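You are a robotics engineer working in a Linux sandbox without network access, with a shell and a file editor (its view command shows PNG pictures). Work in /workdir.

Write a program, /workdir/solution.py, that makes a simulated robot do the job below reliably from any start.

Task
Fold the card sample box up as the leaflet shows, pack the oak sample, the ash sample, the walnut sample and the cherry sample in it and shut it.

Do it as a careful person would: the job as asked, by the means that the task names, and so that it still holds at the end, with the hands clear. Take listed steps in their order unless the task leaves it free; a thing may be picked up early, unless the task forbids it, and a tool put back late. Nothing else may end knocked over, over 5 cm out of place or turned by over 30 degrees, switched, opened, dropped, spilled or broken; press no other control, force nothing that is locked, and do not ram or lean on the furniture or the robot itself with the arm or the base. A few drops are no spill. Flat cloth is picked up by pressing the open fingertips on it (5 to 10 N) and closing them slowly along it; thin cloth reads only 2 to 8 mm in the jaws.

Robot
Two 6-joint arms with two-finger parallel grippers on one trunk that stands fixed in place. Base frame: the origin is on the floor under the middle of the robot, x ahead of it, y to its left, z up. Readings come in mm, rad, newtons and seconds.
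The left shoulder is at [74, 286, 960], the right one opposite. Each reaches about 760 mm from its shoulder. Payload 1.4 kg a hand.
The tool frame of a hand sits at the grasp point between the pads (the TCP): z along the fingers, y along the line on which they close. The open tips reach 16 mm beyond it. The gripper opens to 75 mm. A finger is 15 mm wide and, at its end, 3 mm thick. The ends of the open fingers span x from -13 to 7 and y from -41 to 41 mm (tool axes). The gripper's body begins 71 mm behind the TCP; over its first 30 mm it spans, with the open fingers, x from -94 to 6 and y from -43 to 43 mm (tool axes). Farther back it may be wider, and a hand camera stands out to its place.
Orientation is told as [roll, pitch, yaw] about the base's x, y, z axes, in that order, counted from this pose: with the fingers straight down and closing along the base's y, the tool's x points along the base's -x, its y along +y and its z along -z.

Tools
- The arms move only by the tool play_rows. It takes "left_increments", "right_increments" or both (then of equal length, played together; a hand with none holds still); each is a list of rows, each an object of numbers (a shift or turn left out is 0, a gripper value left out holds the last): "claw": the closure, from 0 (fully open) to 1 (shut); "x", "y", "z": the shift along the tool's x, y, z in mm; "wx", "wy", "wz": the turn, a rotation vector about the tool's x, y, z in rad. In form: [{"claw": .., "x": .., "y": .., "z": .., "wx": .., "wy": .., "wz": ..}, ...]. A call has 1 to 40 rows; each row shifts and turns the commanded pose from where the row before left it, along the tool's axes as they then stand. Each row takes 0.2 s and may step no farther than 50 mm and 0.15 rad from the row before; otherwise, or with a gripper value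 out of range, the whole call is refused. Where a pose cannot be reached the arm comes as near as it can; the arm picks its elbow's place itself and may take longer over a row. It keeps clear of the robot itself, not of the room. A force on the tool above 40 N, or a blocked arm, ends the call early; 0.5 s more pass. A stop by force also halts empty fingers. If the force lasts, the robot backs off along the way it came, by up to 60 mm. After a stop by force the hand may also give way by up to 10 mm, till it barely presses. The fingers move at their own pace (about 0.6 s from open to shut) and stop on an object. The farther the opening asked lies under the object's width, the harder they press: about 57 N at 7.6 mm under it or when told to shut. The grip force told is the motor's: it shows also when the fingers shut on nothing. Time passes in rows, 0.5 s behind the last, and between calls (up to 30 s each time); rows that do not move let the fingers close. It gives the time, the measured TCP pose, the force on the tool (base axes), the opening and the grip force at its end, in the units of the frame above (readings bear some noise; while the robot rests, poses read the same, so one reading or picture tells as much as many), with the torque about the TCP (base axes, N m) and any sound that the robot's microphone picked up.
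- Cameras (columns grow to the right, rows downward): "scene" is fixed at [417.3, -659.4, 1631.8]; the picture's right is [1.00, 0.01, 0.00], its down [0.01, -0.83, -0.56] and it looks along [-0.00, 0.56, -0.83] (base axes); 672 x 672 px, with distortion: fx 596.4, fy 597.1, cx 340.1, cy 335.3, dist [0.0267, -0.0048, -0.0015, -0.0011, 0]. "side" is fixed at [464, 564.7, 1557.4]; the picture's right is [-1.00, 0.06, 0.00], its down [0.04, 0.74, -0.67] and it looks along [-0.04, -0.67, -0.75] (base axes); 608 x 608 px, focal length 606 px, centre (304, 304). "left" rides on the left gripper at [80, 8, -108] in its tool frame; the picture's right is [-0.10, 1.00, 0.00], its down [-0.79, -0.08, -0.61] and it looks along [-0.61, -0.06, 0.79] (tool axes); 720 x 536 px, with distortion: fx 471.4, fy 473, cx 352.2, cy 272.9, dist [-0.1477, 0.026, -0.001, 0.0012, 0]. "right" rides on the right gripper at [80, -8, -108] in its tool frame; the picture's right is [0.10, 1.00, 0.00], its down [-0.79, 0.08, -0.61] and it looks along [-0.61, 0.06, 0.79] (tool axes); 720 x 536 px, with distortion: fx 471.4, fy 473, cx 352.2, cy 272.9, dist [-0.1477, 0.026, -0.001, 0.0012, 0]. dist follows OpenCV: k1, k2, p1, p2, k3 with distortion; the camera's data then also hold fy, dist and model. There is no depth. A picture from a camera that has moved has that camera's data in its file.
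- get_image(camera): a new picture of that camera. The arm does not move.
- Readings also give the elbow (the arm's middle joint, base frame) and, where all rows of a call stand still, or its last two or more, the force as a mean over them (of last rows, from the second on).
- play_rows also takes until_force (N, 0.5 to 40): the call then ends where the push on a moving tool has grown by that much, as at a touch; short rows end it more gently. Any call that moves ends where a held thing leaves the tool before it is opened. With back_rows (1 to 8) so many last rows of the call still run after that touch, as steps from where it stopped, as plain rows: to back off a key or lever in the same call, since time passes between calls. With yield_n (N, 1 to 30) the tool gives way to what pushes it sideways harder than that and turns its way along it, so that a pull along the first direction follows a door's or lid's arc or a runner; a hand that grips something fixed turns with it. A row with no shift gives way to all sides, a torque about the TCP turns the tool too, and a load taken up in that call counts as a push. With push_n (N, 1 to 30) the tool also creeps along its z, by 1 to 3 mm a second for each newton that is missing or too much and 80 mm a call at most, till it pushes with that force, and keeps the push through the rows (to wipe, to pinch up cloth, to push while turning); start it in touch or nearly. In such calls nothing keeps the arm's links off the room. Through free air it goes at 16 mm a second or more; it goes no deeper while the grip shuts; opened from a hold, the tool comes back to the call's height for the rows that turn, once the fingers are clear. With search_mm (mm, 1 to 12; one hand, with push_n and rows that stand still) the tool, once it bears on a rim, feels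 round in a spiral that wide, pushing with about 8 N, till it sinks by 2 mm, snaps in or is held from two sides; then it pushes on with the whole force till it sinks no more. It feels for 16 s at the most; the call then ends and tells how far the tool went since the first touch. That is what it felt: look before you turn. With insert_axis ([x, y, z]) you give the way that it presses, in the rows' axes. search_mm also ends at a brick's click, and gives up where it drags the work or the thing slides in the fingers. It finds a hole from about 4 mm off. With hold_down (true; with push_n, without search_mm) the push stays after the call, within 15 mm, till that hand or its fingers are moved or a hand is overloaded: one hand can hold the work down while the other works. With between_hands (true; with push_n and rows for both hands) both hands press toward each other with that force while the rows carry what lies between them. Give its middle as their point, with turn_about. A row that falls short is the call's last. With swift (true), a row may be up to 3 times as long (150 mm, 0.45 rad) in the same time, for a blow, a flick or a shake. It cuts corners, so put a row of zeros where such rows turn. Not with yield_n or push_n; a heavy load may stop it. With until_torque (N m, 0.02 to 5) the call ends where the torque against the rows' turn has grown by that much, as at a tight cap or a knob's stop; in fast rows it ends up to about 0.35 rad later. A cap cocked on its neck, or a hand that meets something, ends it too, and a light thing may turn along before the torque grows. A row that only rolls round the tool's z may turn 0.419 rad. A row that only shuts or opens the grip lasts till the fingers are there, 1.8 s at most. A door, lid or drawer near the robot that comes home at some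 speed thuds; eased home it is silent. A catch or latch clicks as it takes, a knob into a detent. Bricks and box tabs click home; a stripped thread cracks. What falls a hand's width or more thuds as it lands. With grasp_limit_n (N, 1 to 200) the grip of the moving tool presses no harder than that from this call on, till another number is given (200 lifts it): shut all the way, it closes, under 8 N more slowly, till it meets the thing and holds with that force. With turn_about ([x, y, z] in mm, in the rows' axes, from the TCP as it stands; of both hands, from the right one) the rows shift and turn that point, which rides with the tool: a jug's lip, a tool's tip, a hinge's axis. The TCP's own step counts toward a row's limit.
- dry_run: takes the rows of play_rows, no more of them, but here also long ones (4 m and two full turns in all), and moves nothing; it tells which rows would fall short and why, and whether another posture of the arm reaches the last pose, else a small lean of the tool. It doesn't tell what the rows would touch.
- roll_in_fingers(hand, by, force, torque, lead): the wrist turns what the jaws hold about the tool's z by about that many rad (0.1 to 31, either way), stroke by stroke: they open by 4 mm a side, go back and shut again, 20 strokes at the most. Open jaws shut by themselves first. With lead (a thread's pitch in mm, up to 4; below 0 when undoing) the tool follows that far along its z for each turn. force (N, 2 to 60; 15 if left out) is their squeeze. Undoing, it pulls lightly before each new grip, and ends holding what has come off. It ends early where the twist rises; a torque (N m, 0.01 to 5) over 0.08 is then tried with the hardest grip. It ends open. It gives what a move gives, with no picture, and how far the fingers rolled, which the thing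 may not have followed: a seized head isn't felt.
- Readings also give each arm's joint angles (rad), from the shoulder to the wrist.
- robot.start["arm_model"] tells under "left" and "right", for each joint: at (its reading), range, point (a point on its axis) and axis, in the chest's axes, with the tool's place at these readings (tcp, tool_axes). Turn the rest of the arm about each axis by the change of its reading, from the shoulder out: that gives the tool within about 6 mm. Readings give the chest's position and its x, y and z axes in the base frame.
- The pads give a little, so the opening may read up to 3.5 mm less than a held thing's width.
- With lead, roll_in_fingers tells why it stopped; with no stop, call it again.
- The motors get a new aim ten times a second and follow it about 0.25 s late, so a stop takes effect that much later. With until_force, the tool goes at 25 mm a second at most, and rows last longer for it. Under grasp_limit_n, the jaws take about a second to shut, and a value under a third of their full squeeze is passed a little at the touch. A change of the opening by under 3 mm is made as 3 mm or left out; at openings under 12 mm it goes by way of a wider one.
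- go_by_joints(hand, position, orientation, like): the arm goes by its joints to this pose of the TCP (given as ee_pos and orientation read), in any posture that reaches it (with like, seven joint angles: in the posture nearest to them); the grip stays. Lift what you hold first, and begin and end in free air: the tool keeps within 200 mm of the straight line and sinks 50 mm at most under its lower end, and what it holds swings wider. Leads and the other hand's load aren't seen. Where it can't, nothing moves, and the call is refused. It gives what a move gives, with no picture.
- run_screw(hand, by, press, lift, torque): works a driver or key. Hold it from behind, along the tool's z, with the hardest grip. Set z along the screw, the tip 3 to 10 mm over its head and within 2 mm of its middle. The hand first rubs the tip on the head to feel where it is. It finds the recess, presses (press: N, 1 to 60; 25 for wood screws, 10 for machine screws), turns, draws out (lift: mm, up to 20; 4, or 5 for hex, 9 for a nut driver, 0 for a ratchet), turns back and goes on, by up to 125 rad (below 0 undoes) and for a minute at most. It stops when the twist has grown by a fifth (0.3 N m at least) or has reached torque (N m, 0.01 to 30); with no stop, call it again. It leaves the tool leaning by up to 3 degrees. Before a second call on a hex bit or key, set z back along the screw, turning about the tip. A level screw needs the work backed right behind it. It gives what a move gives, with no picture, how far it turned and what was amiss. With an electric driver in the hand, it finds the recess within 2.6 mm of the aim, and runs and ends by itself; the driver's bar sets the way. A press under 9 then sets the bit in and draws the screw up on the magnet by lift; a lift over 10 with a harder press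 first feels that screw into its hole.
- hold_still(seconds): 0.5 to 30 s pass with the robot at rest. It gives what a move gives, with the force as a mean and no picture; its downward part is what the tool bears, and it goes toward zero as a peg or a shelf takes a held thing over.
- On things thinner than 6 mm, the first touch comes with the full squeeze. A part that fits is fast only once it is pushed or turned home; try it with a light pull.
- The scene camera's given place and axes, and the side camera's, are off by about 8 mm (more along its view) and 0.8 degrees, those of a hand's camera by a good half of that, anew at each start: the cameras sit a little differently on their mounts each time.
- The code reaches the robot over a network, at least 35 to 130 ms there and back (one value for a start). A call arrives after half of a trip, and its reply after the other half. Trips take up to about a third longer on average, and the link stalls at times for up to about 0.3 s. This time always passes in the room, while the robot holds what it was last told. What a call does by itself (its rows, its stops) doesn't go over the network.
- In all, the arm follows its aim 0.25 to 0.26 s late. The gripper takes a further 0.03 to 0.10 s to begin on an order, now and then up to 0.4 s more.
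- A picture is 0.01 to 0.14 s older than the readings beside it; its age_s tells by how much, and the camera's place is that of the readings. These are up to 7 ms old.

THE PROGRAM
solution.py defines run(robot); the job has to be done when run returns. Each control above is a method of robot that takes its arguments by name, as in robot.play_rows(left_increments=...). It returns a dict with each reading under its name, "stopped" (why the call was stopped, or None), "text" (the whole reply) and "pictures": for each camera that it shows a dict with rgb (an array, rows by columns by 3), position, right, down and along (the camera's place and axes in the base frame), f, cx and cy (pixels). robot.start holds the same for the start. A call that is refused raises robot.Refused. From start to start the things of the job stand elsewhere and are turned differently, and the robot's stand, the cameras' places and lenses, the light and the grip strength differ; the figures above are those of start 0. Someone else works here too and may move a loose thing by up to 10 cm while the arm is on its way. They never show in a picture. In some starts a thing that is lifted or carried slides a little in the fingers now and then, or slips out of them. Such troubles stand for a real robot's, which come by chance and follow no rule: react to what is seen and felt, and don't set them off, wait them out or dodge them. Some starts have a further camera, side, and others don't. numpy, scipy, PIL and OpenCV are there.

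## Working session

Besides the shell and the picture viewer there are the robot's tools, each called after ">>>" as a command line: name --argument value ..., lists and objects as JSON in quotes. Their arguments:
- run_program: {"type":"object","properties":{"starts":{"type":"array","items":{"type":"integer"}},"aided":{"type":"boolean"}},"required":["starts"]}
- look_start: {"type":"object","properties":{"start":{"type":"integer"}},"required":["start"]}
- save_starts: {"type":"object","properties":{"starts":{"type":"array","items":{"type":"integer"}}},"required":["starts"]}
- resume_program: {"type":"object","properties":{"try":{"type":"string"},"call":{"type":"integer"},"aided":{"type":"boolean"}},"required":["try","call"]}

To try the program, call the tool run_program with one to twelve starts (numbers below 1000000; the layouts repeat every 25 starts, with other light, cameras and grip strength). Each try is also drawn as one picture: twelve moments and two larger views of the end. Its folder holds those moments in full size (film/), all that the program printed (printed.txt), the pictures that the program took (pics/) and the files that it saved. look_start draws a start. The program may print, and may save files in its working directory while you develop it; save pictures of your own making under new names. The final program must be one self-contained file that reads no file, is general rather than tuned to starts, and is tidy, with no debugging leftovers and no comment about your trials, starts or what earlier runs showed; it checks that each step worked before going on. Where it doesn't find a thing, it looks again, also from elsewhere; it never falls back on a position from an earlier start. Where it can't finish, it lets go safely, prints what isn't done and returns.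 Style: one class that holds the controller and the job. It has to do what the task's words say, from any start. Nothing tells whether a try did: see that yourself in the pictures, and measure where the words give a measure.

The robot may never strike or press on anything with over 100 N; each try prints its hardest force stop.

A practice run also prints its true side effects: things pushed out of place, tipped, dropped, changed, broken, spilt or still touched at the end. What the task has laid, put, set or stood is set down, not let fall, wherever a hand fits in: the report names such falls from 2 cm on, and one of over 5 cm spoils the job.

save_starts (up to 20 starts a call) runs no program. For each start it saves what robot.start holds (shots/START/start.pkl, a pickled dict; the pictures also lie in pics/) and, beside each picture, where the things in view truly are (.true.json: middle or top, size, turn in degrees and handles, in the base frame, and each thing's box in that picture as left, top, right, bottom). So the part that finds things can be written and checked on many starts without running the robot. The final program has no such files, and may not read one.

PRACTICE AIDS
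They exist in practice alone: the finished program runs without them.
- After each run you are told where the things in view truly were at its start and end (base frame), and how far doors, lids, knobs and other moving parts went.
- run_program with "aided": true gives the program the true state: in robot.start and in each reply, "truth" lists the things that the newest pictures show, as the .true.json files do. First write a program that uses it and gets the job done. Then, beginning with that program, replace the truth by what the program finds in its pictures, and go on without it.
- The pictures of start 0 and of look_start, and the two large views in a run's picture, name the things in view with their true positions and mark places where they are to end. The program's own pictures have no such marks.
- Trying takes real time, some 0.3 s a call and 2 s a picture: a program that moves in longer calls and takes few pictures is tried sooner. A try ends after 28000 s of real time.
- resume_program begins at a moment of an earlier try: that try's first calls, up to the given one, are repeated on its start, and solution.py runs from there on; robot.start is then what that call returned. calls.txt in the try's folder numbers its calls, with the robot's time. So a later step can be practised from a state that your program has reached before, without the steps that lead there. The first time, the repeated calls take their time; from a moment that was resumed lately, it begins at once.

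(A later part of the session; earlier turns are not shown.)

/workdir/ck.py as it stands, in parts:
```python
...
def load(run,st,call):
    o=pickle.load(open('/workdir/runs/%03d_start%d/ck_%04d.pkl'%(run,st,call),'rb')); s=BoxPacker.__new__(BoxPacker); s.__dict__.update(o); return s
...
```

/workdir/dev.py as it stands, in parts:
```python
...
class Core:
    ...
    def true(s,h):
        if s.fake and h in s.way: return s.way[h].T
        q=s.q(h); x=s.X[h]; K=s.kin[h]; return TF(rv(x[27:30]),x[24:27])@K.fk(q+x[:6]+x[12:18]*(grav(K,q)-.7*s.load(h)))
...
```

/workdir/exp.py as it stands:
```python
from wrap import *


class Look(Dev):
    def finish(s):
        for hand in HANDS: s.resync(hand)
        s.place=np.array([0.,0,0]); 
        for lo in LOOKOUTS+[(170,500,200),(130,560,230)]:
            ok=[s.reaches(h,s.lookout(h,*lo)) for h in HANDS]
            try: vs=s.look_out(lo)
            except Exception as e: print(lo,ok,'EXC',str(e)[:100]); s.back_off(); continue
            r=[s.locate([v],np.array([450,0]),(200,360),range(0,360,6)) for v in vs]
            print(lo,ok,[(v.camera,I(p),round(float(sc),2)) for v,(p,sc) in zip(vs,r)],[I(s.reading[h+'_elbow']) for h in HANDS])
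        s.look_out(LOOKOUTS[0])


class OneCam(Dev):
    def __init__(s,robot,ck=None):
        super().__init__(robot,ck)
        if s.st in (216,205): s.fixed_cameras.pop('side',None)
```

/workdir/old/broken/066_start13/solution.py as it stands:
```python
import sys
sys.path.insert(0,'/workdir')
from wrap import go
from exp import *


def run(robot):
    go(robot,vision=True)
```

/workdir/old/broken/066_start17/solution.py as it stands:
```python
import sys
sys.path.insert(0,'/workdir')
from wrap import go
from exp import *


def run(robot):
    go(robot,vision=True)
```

View /workdir/v/a.png

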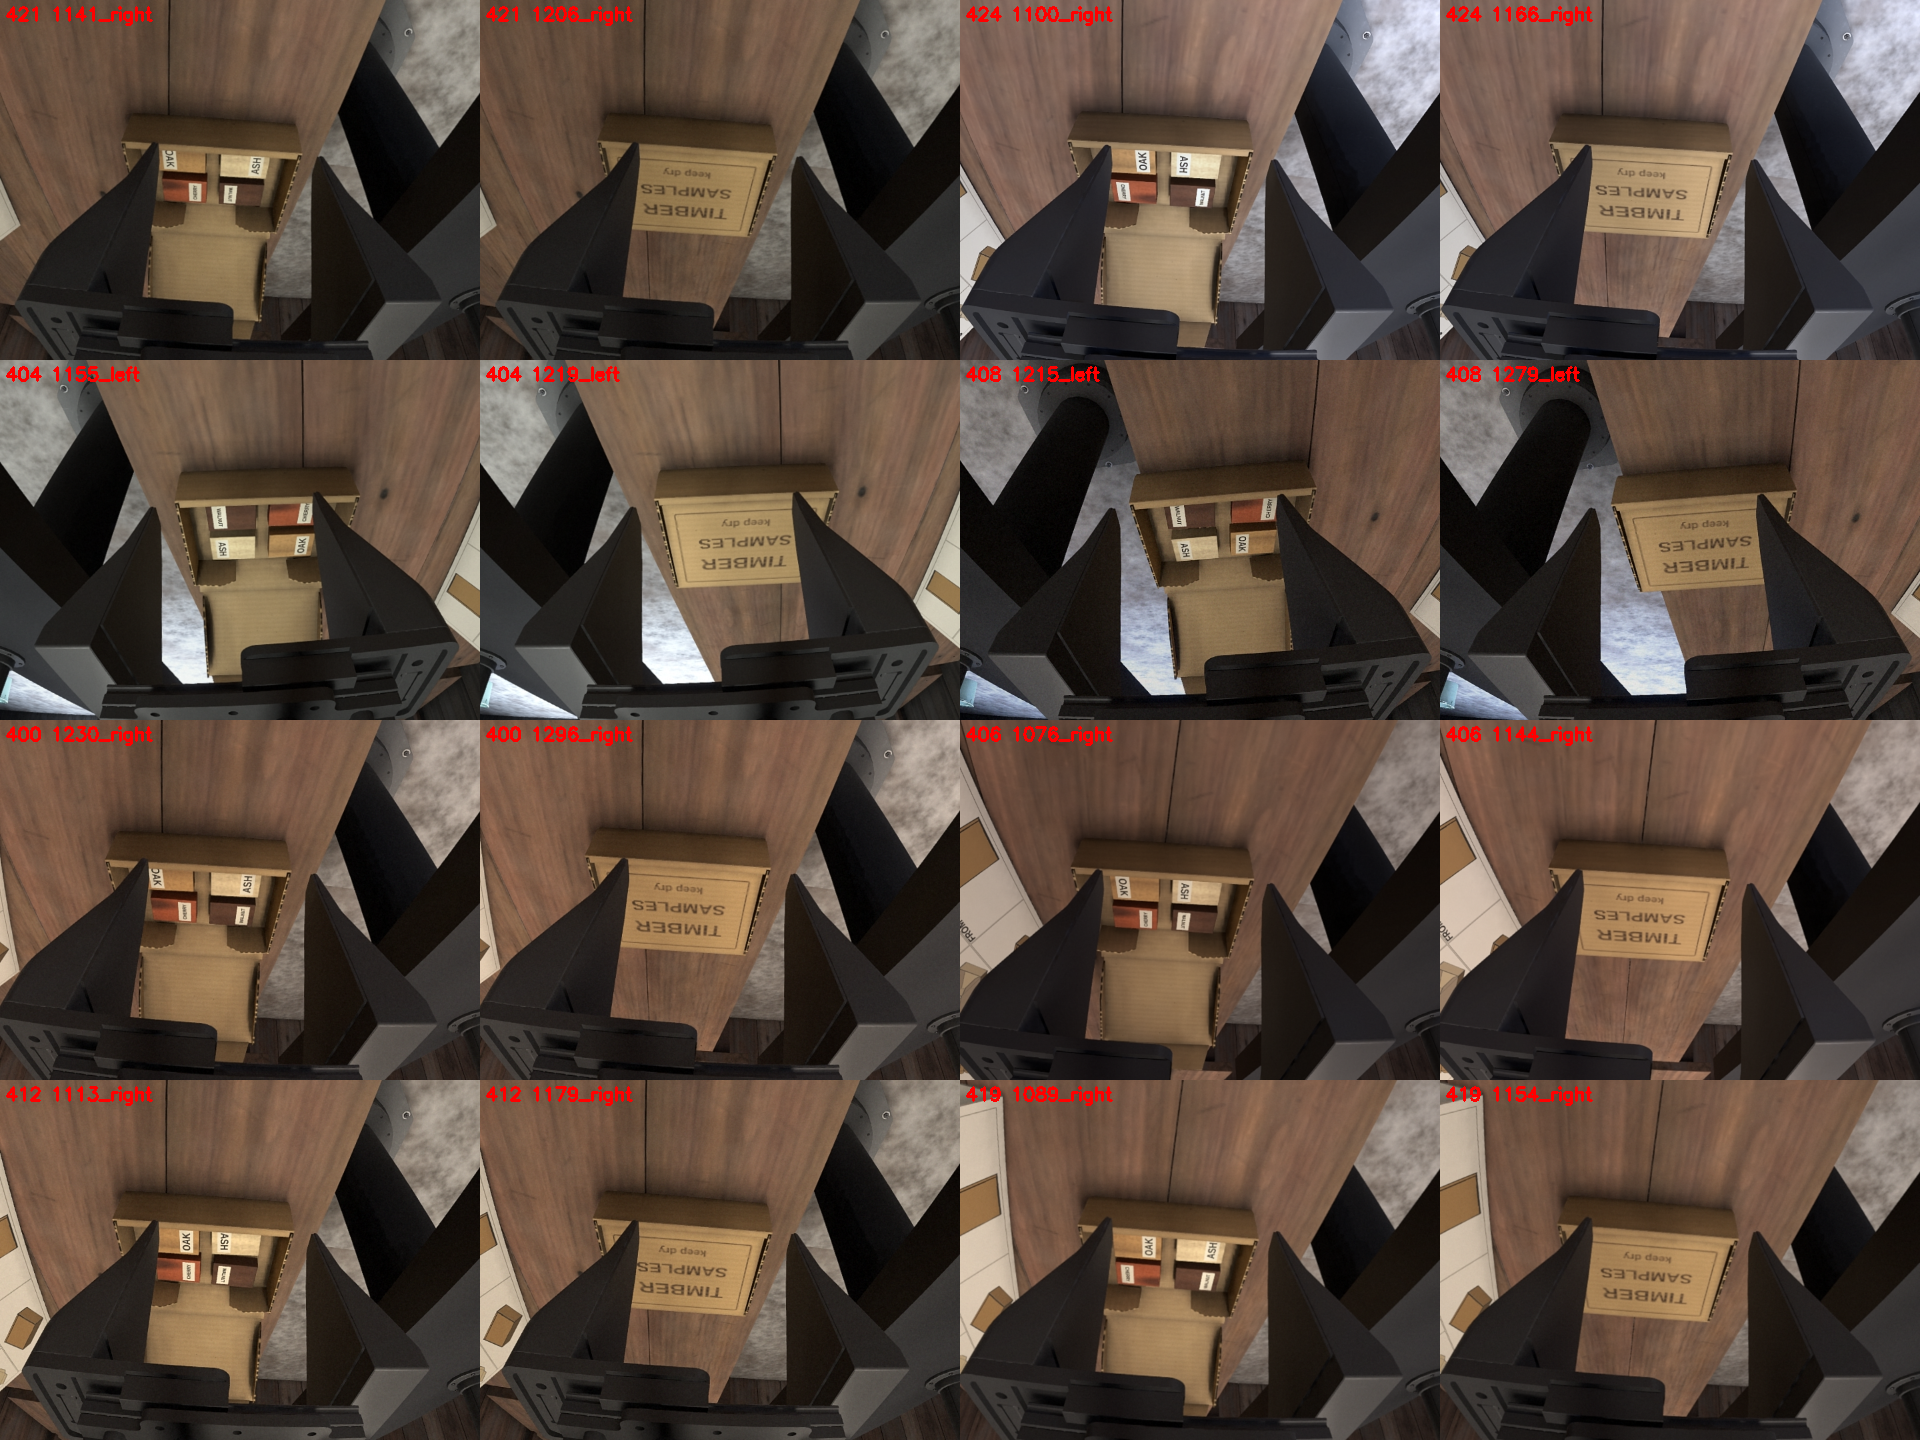

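View /workdir/runs/078_start412/film.png

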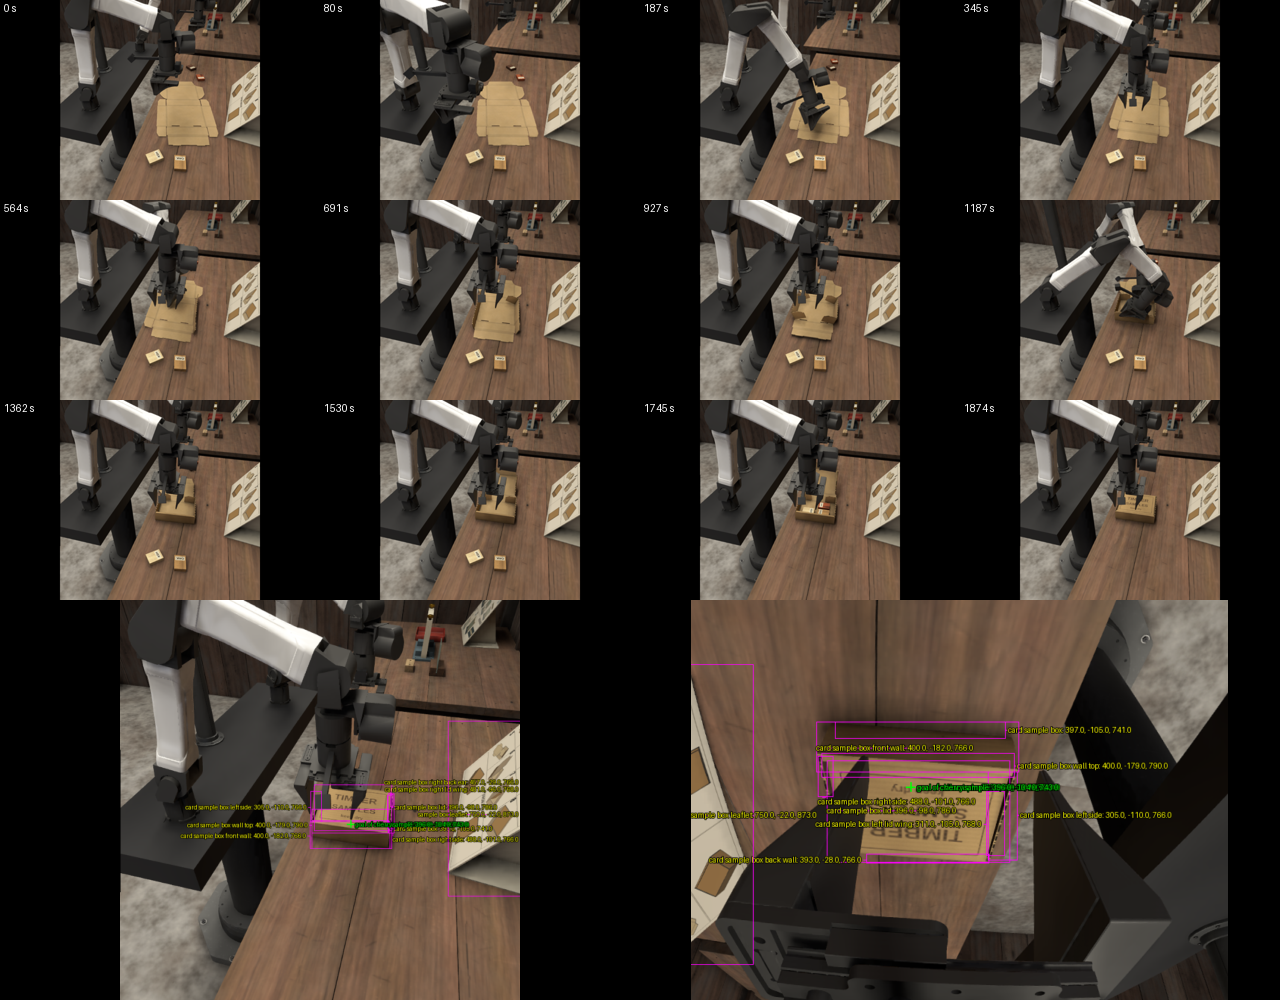

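```bash
cd /workdir && head -5 runs/078_start412/calls.txt; for d in runs/072_start200 runs/077_start* runs/078_start*; do echo "$d: $(cut -c1-400 $d/calls.txt | grep -i -c -E 'left the|leaves|slip|thud|lost')"; done; grep -i -E 'left the|leaves|slip|thud|lost' runs/072_start200/calls.txt | cut -c1-300 | head; grep -n "    def " solution.py | wc -l; sed -n '/def run_job/,/^    def /p;/def do_job/,/^    def /p' solution.py | head -60; tail -75 solution.py; ls v | head -50
```

```text
1 0.8 s go_by_joints
2 1.6 s go_by_joints
3 3.6 s play_rows
4 6.9 s play_rows
5 7.0 s get_image
runs/072_start200: 0
runs/077_start309: 0
runs/077_start311: 0
runs/077_start313: 0
runs/077_start314: 0
runs/077_start316: 0
runs/077_start317: 0
runs/077_start318: 0
runs/077_start320: 0
runs/078_start400: 0
runs/078_start404: 0
runs/078_start406: 0
runs/078_start408: 0
runs/078_start412: 0
runs/078_start419: 0
runs/078_start421: 0
runs/078_start424: 0
151
        wall = self.angles['front wall']
        (self.push_front if 14 < wall < 44 and self.rolled() - wall > 45 else self.raise_front)()

    def close_front(self, _):
        self.bring_home()
        self.right_sides()
        self.lock_front()

    def check_front(self):
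        """The front is locked if both tabs have clicked and the wall stays up with the inner wall rolled in."""
        self.look(ROLL)
        if self.clicks > 1 and self.angles['front wall'] >= 68 and self.rolled() > 190:
            self.locked = LOCKED
            self.angles.update(LOCKED)

    def stand_back_wall(self, attempt):
        if self.angles['back wall'] < 5:
            self.bring_home()
        creased = self.angles['back wall'] > max(10, self.angles['lid'])
        (self.raise_back if creased else self.break_back)(attempt)

    def right_sides(self):
        for sign, side in SIDES.items():
            self.bend(f'setting the {side} side upright', [side + ' side'], 79,
                      lambda attempt: self.right_side(sign, 96 + 3 * attempt))

    def fold_lid(self):
        for name in ('far wing', 'flap'):
            self.crease(name, 9)
        for sign, side in SIDES.items():
            self.bend(f'folding the {side} wing', [side + ' wing'], 89,
                      lambda attempt: self.fold_wing(sign, 167 + 2 * attempt))
        self.bend('folding the flap', ['flap'], 48, lambda attempt: self.fold_flap(110 + 8 * attempt))
        self.step('raising the back wall', lambda: self.angles['back wall'] > 24, self.stand_back_wall,
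                  lambda: self.look(BACK), tries=7)

    def clear_table(self):
        self.find_samples(WOODS)
        for wood in WOODS:
            self.make_room(wood)

    def work(self):
        self.survey()
        self.clear_table()
        self.bring_home((10, 15, 4))
        self.sight_blank(9, 0)
        self.clear_table()
        self.crease('near side')
        self.crease('near wing', 9)
        self.home = self.bench
        self.fold_tray()
        self.fold_lid()
        hands = {wood: self.hand_for(wood) for wood in WOODS}
        for hand in (self.front, self.rear):
            for wood, u in zip((wood for wood in WOODS if hands[wood] == hand), (38, -38)):
                self.pack(hand, wood, u)
        self.step('shutting the box', lambda: self.angles['back wall'] + self.angles['lid'] > 176, self.shut,
                  lambda: self.look(BACK))

    def finish(self):
        """Do the job; where it cannot be done, let go and say so."""
        try:
            self.work()
        except self.troubles as trouble:
            print(f'Not finished: gave up while {self.doing} ({trouble}); this and the later steps are not done.')
            try:
                self.back_off()
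            except self.troubles as further:
                print(f'The hands could not be lifted clear: {further}')
        else:
            print('The box is folded, packed and shut.')


def run(robot):
    BoxPacker(robot).finish()
a.png
avg.npy
b.png
cal.pkl
cal3.pkl
calx.pkl
edges.json
hov.pklcut: runs/072_start200/calls.txt: No such file or directory
grep: runs/072_start200/calls.txt: No such file or directory
```

```bash
cd /workdir && ls runs/078_start412 runs/072_start200 runs/073_start200 2>&1 | head -30; ls -d runs/*start200; awk '/    def (pack|pick|carry|lay|grasp|take|make_room|lift_sample|set_down|step)[a-z_]*\(/{p=1;print;next} /    def /{p=0} p' solution.py | head -170; ls *.png v/*leaf* 2>/dev/null
```

```text
ls: cannot access 'runs/072_start200': No such file or directory
runs/073_start200:
calls.txt
film
film.png
pics
printed.txt
solution.py

runs/078_start412:
calls.txt
film
film.png
pics
printed.txt
solution.py
runs/073_start200
    def grasp(place, turn, lean, height=0, gap=None, back=0):
        """The jaws around a sample, the camera side `turn` from its label, the fingers leaning away from that."""
        side = heading(place[2] + turn)
        point = np.r_[place[:2], TABLE + 3.5 + 6 * sin(lean) + height]
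        along = -UP * cos(lean) - side * sin(lean)
        return Way(tool_pose(point - back * along, along, side), gap)

    def make_room(self, wood):
        hand = self.hand_for(wood)

    def pack(self, hand, wood, u):
        """Set a sample on the floor of the box, its long side across, in this hand's half."""
        (v, lean), other = SLOTS[hand == self.rear], self.front if hand == self.rear else self.rear

    def step(self, doing, done, act, check, tries=4):
        """Act and check, until the pictures show that it is done."""
        for attempt in range(tries):
            if done():
                return
            try:
                self.doing = doing
                act(attempt)
            except self.troubles as trouble:
                print(f'Stopped while {self.doing}: {trouble}')
                self.back_off()
            self.doing = doing
            check()
        if not done():
            raise RuntimeError(f'{tries} tries did not do it')
```

View /workdir/start0/pics/000_side.png

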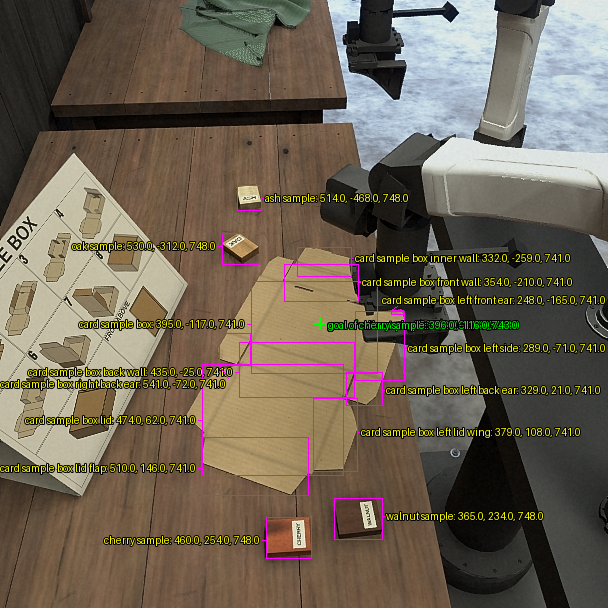

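```bash
cd /workdir && cat runs/073_start200/printed.txt; grep -n -A32 "def pack" solution.py; find . -maxdepth 2 -iname "*leaf*" | head; ls; ls runs | head -20
```

```text
Stopped while moving the oak sample out of the way: the oak sample is not in the jaws
The box is folded, packed and shut.
1140:    def pack(self, hand, wood, u):
1141-        """Set a sample on the floor of the box, its long side across, in this hand's half."""
1142-        (v, lean), other = SLOTS[hand == self.rear], self.front if hand == self.rear else self.rear
1143-
1144-        def slot():
1145-            return np.r_[carry(self.box_frame(), (u, v, 0))[:2], self.place[2] + 90 * self.mirror]
1146-
1147-        def put_in(_):
1148-            self.travel(other, self.lookout(other, *LOOKOUTS[0]))
1149-            grasp = self.hover(hand, wood, (0, 180), [lean])
1150-            if grasp is None:
1151-                self.set_aside(hand, wood)
1152-            else:
1153-                self.transfer(hand, wood, grasp, slot(), CARD)
1154-
1155-        def check():
1156-            if self.label_area(self.look()[HANDS.index(other)], u, v) > 0.3:
1157-                self.packed.add(wood)
1158-            else:
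1159-                self.find_samples([wood])
1160-
1161-        self.step(f'packing the {wood} sample', lambda: wood in self.packed, put_in, check, tries=6)
1162-
1163-    # ------------------------------------------------------------------ sliding the box
1164-
1165-    def toward_home(self, part):
1166-        change = self.home - self.place
1167-        return self.place + part * np.r_[change[:2], wrap(change[2])]
1168-
1169-    def fingertip(self, hand, point, force=ZERO, free=()):
1170-        """The shut fingers on a point of the base frame, leaning outward as far as the reach demands."""
1171-        outward = (point - self.arms[hand].points[0]) * (1, 1, 0)
1172-        lean = np.clip((size(outward) - 370) / 4.5, 0, 40)
__pycache__
ag.py
an.sh
build.sh
cal1.py
cal2.py
ck.py
cm.py
cmp2.py
cmp_new.pkl
cmp_old.pkl
cmp_two.pkl
cmpv.py
core.py
dev.py
ds.py
e1.py
ed.py
exp.py
fake.py
final.py
final_064.py
final_065.py
final_067.py
final_072.py
final_077.py
fit0.py
fit1.py
fk.py
fkall.sh
geo0.py
hd.py
hv.py
id1.py
job.py
last.py
lib.py
mk.sh
mo.py
model.py
mont.py
o1.py
o2.py
o3.py
old
opt.py
ov.py
pics
pt2.py
pts.pkl
pts.py
q.py
reach.py
rect0.py
rect1.py
rg.py
runs
shots
solution.py
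src
src_061
src_064
src_072
start0
t1.py
t2.py
t3.py
t4.py
t5.py
t6.py
t7.py
t8.py
t9.py
tk.py
tr.py
tr.sh
tv.py
v
wrap.py
003_start0
004_start1
004_start12
005_start1
006_start1
007_start1
008_start1
009_start1
010_start1
011_start1
012_start1
013_start1
014_start12
015_start1
015_start12
016_start12
017_start12
018_start12
019_start12
020_start12
```

```bash
cd /workdir; ls pics | head; ls start0/pics; ls shots | head -30
```

```text
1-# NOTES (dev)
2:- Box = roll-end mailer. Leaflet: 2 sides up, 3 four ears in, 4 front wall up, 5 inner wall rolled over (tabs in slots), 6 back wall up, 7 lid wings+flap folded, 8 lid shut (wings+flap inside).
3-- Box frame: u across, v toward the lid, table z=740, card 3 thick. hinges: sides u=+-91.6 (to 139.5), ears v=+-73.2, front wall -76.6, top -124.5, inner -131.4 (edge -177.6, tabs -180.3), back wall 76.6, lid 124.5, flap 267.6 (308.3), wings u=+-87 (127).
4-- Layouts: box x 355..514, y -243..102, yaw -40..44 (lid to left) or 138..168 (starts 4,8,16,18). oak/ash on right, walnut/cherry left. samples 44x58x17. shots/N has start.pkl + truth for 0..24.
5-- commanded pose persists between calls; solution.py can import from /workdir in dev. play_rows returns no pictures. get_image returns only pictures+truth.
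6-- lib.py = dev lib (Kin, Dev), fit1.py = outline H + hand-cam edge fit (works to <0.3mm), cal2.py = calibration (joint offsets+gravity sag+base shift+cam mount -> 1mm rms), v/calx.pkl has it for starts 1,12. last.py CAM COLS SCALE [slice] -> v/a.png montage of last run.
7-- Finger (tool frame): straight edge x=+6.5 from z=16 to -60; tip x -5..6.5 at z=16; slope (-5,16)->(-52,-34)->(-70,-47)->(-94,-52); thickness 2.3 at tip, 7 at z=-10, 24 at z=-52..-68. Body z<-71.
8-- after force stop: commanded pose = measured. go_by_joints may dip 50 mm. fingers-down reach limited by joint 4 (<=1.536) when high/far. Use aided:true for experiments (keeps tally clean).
--
12-- model.py: offline geometry (arm spheres, finger hulls, box panels, drawing)
13:- Table near edge is parallel to y at x=195..320; leaflet foot ~380-450 mm beyond it (x 570..750), 420 wide. Samples sometimes near table edge/close to blank.
14-- arm_model FK is exact. joint friction bands (mrad) ~ [5,15,8,11,11,10]; kp guess [80,80,80,10,10,10]. core.py = new dev controller (joint-space feed-forward of friction and wanted force). no matplotlib (id1.plot).
15-- kp=[80,80,80,10,10,10] CONFIRMED (force = J^-T kp (qc-q)). feed-forward gives ~2 mm free-air error; settle barely helps (stick-slip). sag under external load ~0.7 x the calibrated gravity coefficients.
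16-- one-hand pinch-fold (run 017): lifted side to 10 deg with 5-7 N squeeze, then slipped; sprang back to 0. near side with hand leaning away from robot >35 deg hits j4 limit.
17-- j6 range: tool x (camera side) must be within +-118 deg of the direction hand->own shoulder. fake.py START = offline dry run of solution.py (reach, row limits, arm clearance).
18-- reach (radius from shoulder (60,+-300), tip on table; cam back/cam side) by outward lean: -30:340/370 -15:420/450 0:490/530 15:550/600 30:620/660 45:680/710 60:730
19-- PINCH-FOLD WORKS (run 020) with grasp_limit 12 N + 20 N press on inner tip (slips when squeeze falls to ~5 N). SPRING-BACK ~21 deg constant (bent 44 -> rest 22; 25 -> 4). Ramp lifting from flat fails (tip corner is on the card's end face; friction only).
--
000_left.json
000_left.png
000_right.json
000_right.png
000_scene.json
000_scene.png
000_side.json
000_side.png
0
1
10
11
12
13
14
15
16
17
18
19
2
20
21
22
23
24
3
4
5
6
7
8
9
```

```bash
cd /workdir; grep -n -i "leaflet" solution.py
```

```text
(no output)
```

```bash
cd /workdir && awk '/    def (fold_wing|fold_flap|break_back|raise_back|shut|bend|crease|fold_tray)\(/{p=1;print;next} /    def /{p=0} p' solution.py | head -260; sed -n 1,22p solution.py
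```

```text
    def fold_wing(self, sign, top):
        self.hold(self.front, (-33, 147, 0.17, 0.4, 137) if sign > 0 else (45, 172, 0.35, 0.71, 189), 21)
        self.fold(self.rear, SIDES[sign] + ' wing', 24, top, 29, 4.5)

    def fold_flap(self, top):
        self.hold(self.front, (0, 20, 0.1, 0.3, 180), 17)
        self.fold(self.rear, 'flap', 0, top)

    def break_back(self, attempt):
        """Take the flap in the jaws and swing the lid up, pulled straight, so that the back wall's crease gives."""
        hand, start, top = self.rear, self.angles['back wall'], min(60 + 4 * attempt, 72)

    def raise_back(self, attempt):
        """Push the lid up from under the flap's fold until the back wall stands, and ease it back."""
        hand, start, top = self.rear, max(6, self.angles['back wall'] - 4), min(91 + 3 * attempt, 100)

    def shut(self, _):
        """Lower the lid against a stop, bend the flap in by its edge, guide it past the front wall and press."""
        front, rear, start = self.front, self.rear, self.angles['back wall'] + self.angles['lid'] - 5

    def bend(self, doing, hinges, goal, act, tries=4, flap=None):
        """A step of folding, with the box at its working place: these hinges must stay bent this far in all."""
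    def crease(self, name, goal=8):
        hand = self.front if FLAPS[name].hinge[1] < 0 else self.rear
        self.bend(f'creasing the {name}', [name], goal, lambda _: self.pinch(hand, name), 6, name)

    def fold_tray(self):
        self.crease('far side')
        for sign, side in SIDES.items():
            self.bend(f'folding the {side} side up', [side + ' side'], 78,
                      lambda attempt: self.fold_side(sign, 159 + 3 * attempt))
        for end, goal in (('back', 78), ('front', 80)):
            for sign, side in SIDES.items():
                self.bend(f'folding the {side} {end} ear in', [f'{side} {end} ear'], goal,
                          lambda attempt: self.fold_ear(sign, end, 161 + 4 * attempt))
        self.crease('inner wall', 20)
        self.right_sides()
        self.step('raising the front wall', lambda: self.angles['front wall'] > 40 and self.rolled() > 92,
                  self.stand_front_wall, lambda: self.look(ROLL), tries=6)
        self.step('rolling the inner wall in', lambda: self.locked, self.close_front, self.check_front, tries=5)

"""Fold the card sample box, pack the four wood samples in it and shut it.

The flat blank is the yardstick: both arms and all cameras are calibrated against its outline.
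It is then slid to a place that both hands reach, and a hinged model of it is fitted to new
pictures after every fold.  Folds are planned in the box frame: origin under the middle of the
base, u across and away from the robot, v toward the lid, z up.  Lengths are mm, forces N, and
fold and lean angles degrees.
"""
import re
from collections import namedtuple
from contextlib import suppress
from itertools import product
from types import SimpleNamespace

import cv2
import numpy as np
from scipy.ndimage import gaussian_filter1d, map_coordinates, uniform_filter1d
from scipy.optimize import least_squares, lsq_linear
from scipy.spatial import ConvexHull
from scipy.spatial.transform import Rotation

U, V, UP = np.eye(3)
```

```bash
cd /workdir && python3 - <<'E'
import glob,json,cv2,numpy as np
best=[]
for f in glob.glob('shots/*/pics/*.true.json'):
    d=json.load(open(f))
    L=d if isinstance(d,list) else d.get('things',d)
    for t in (L if isinstance(L,list) else L.values()):
        s=json.dumps(t)
        if 'leaflet' in s: best.append((f,s[:260]))
print(len(best))
for b in best[:12]: print(b)
E
ls runs/003_start0/pics | head -20
```

```text
0
000_left.json
000_left.png
000_right.json
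000_right.png
000_scene.json
000_scene.png
000_side.json
000_side.png
029_scene.json
029_scene.png
030_side.json
030_side.png
031_left.json
031_left.png
032_right.json
032_right.png
035_scene.json
035_scene.png
036_side.json
036_side.png
```

```bash
cd /workdir && python3 - <<'E'
import glob,cv2,numpy as np
ims=[]
for s in range(25):
    im=cv2.imread(f'shots/{s}/pics/000_scene.png')
    im=cv2.resize(im[150:520,400:672],(272,370)); cv2.putText(im,str(s),(5,20),0,.6,(0,0,255),2); ims.append(im)
ims=ims[:14]
cv2.imwrite('v/a.png',np.vstack([np.hstack(ims[i:i+7]) for i in (0,7)]))
E
ls runs/003_start0/pics/*.png
```

```text
runs/003_start0/pics/000_left.png
runs/003_start0/pics/000_right.png
runs/003_start0/pics/000_scene.png
runs/003_start0/pics/000_side.png
runs/003_start0/pics/029_scene.png
runs/003_start0/pics/030_side.png
runs/003_start0/pics/031_left.png
runs/003_start0/pics/032_right.png
runs/003_start0/pics/035_scene.png
runs/003_start0/pics/036_side.png
runs/003_start0/pics/037_left.png
runs/003_start0/pics/038_right.png
runs/003_start0/pics/040_scene.png
runs/003_start0/pics/041_side.png
runs/003_start0/pics/042_left.png
runs/003_start0/pics/043_right.png
```

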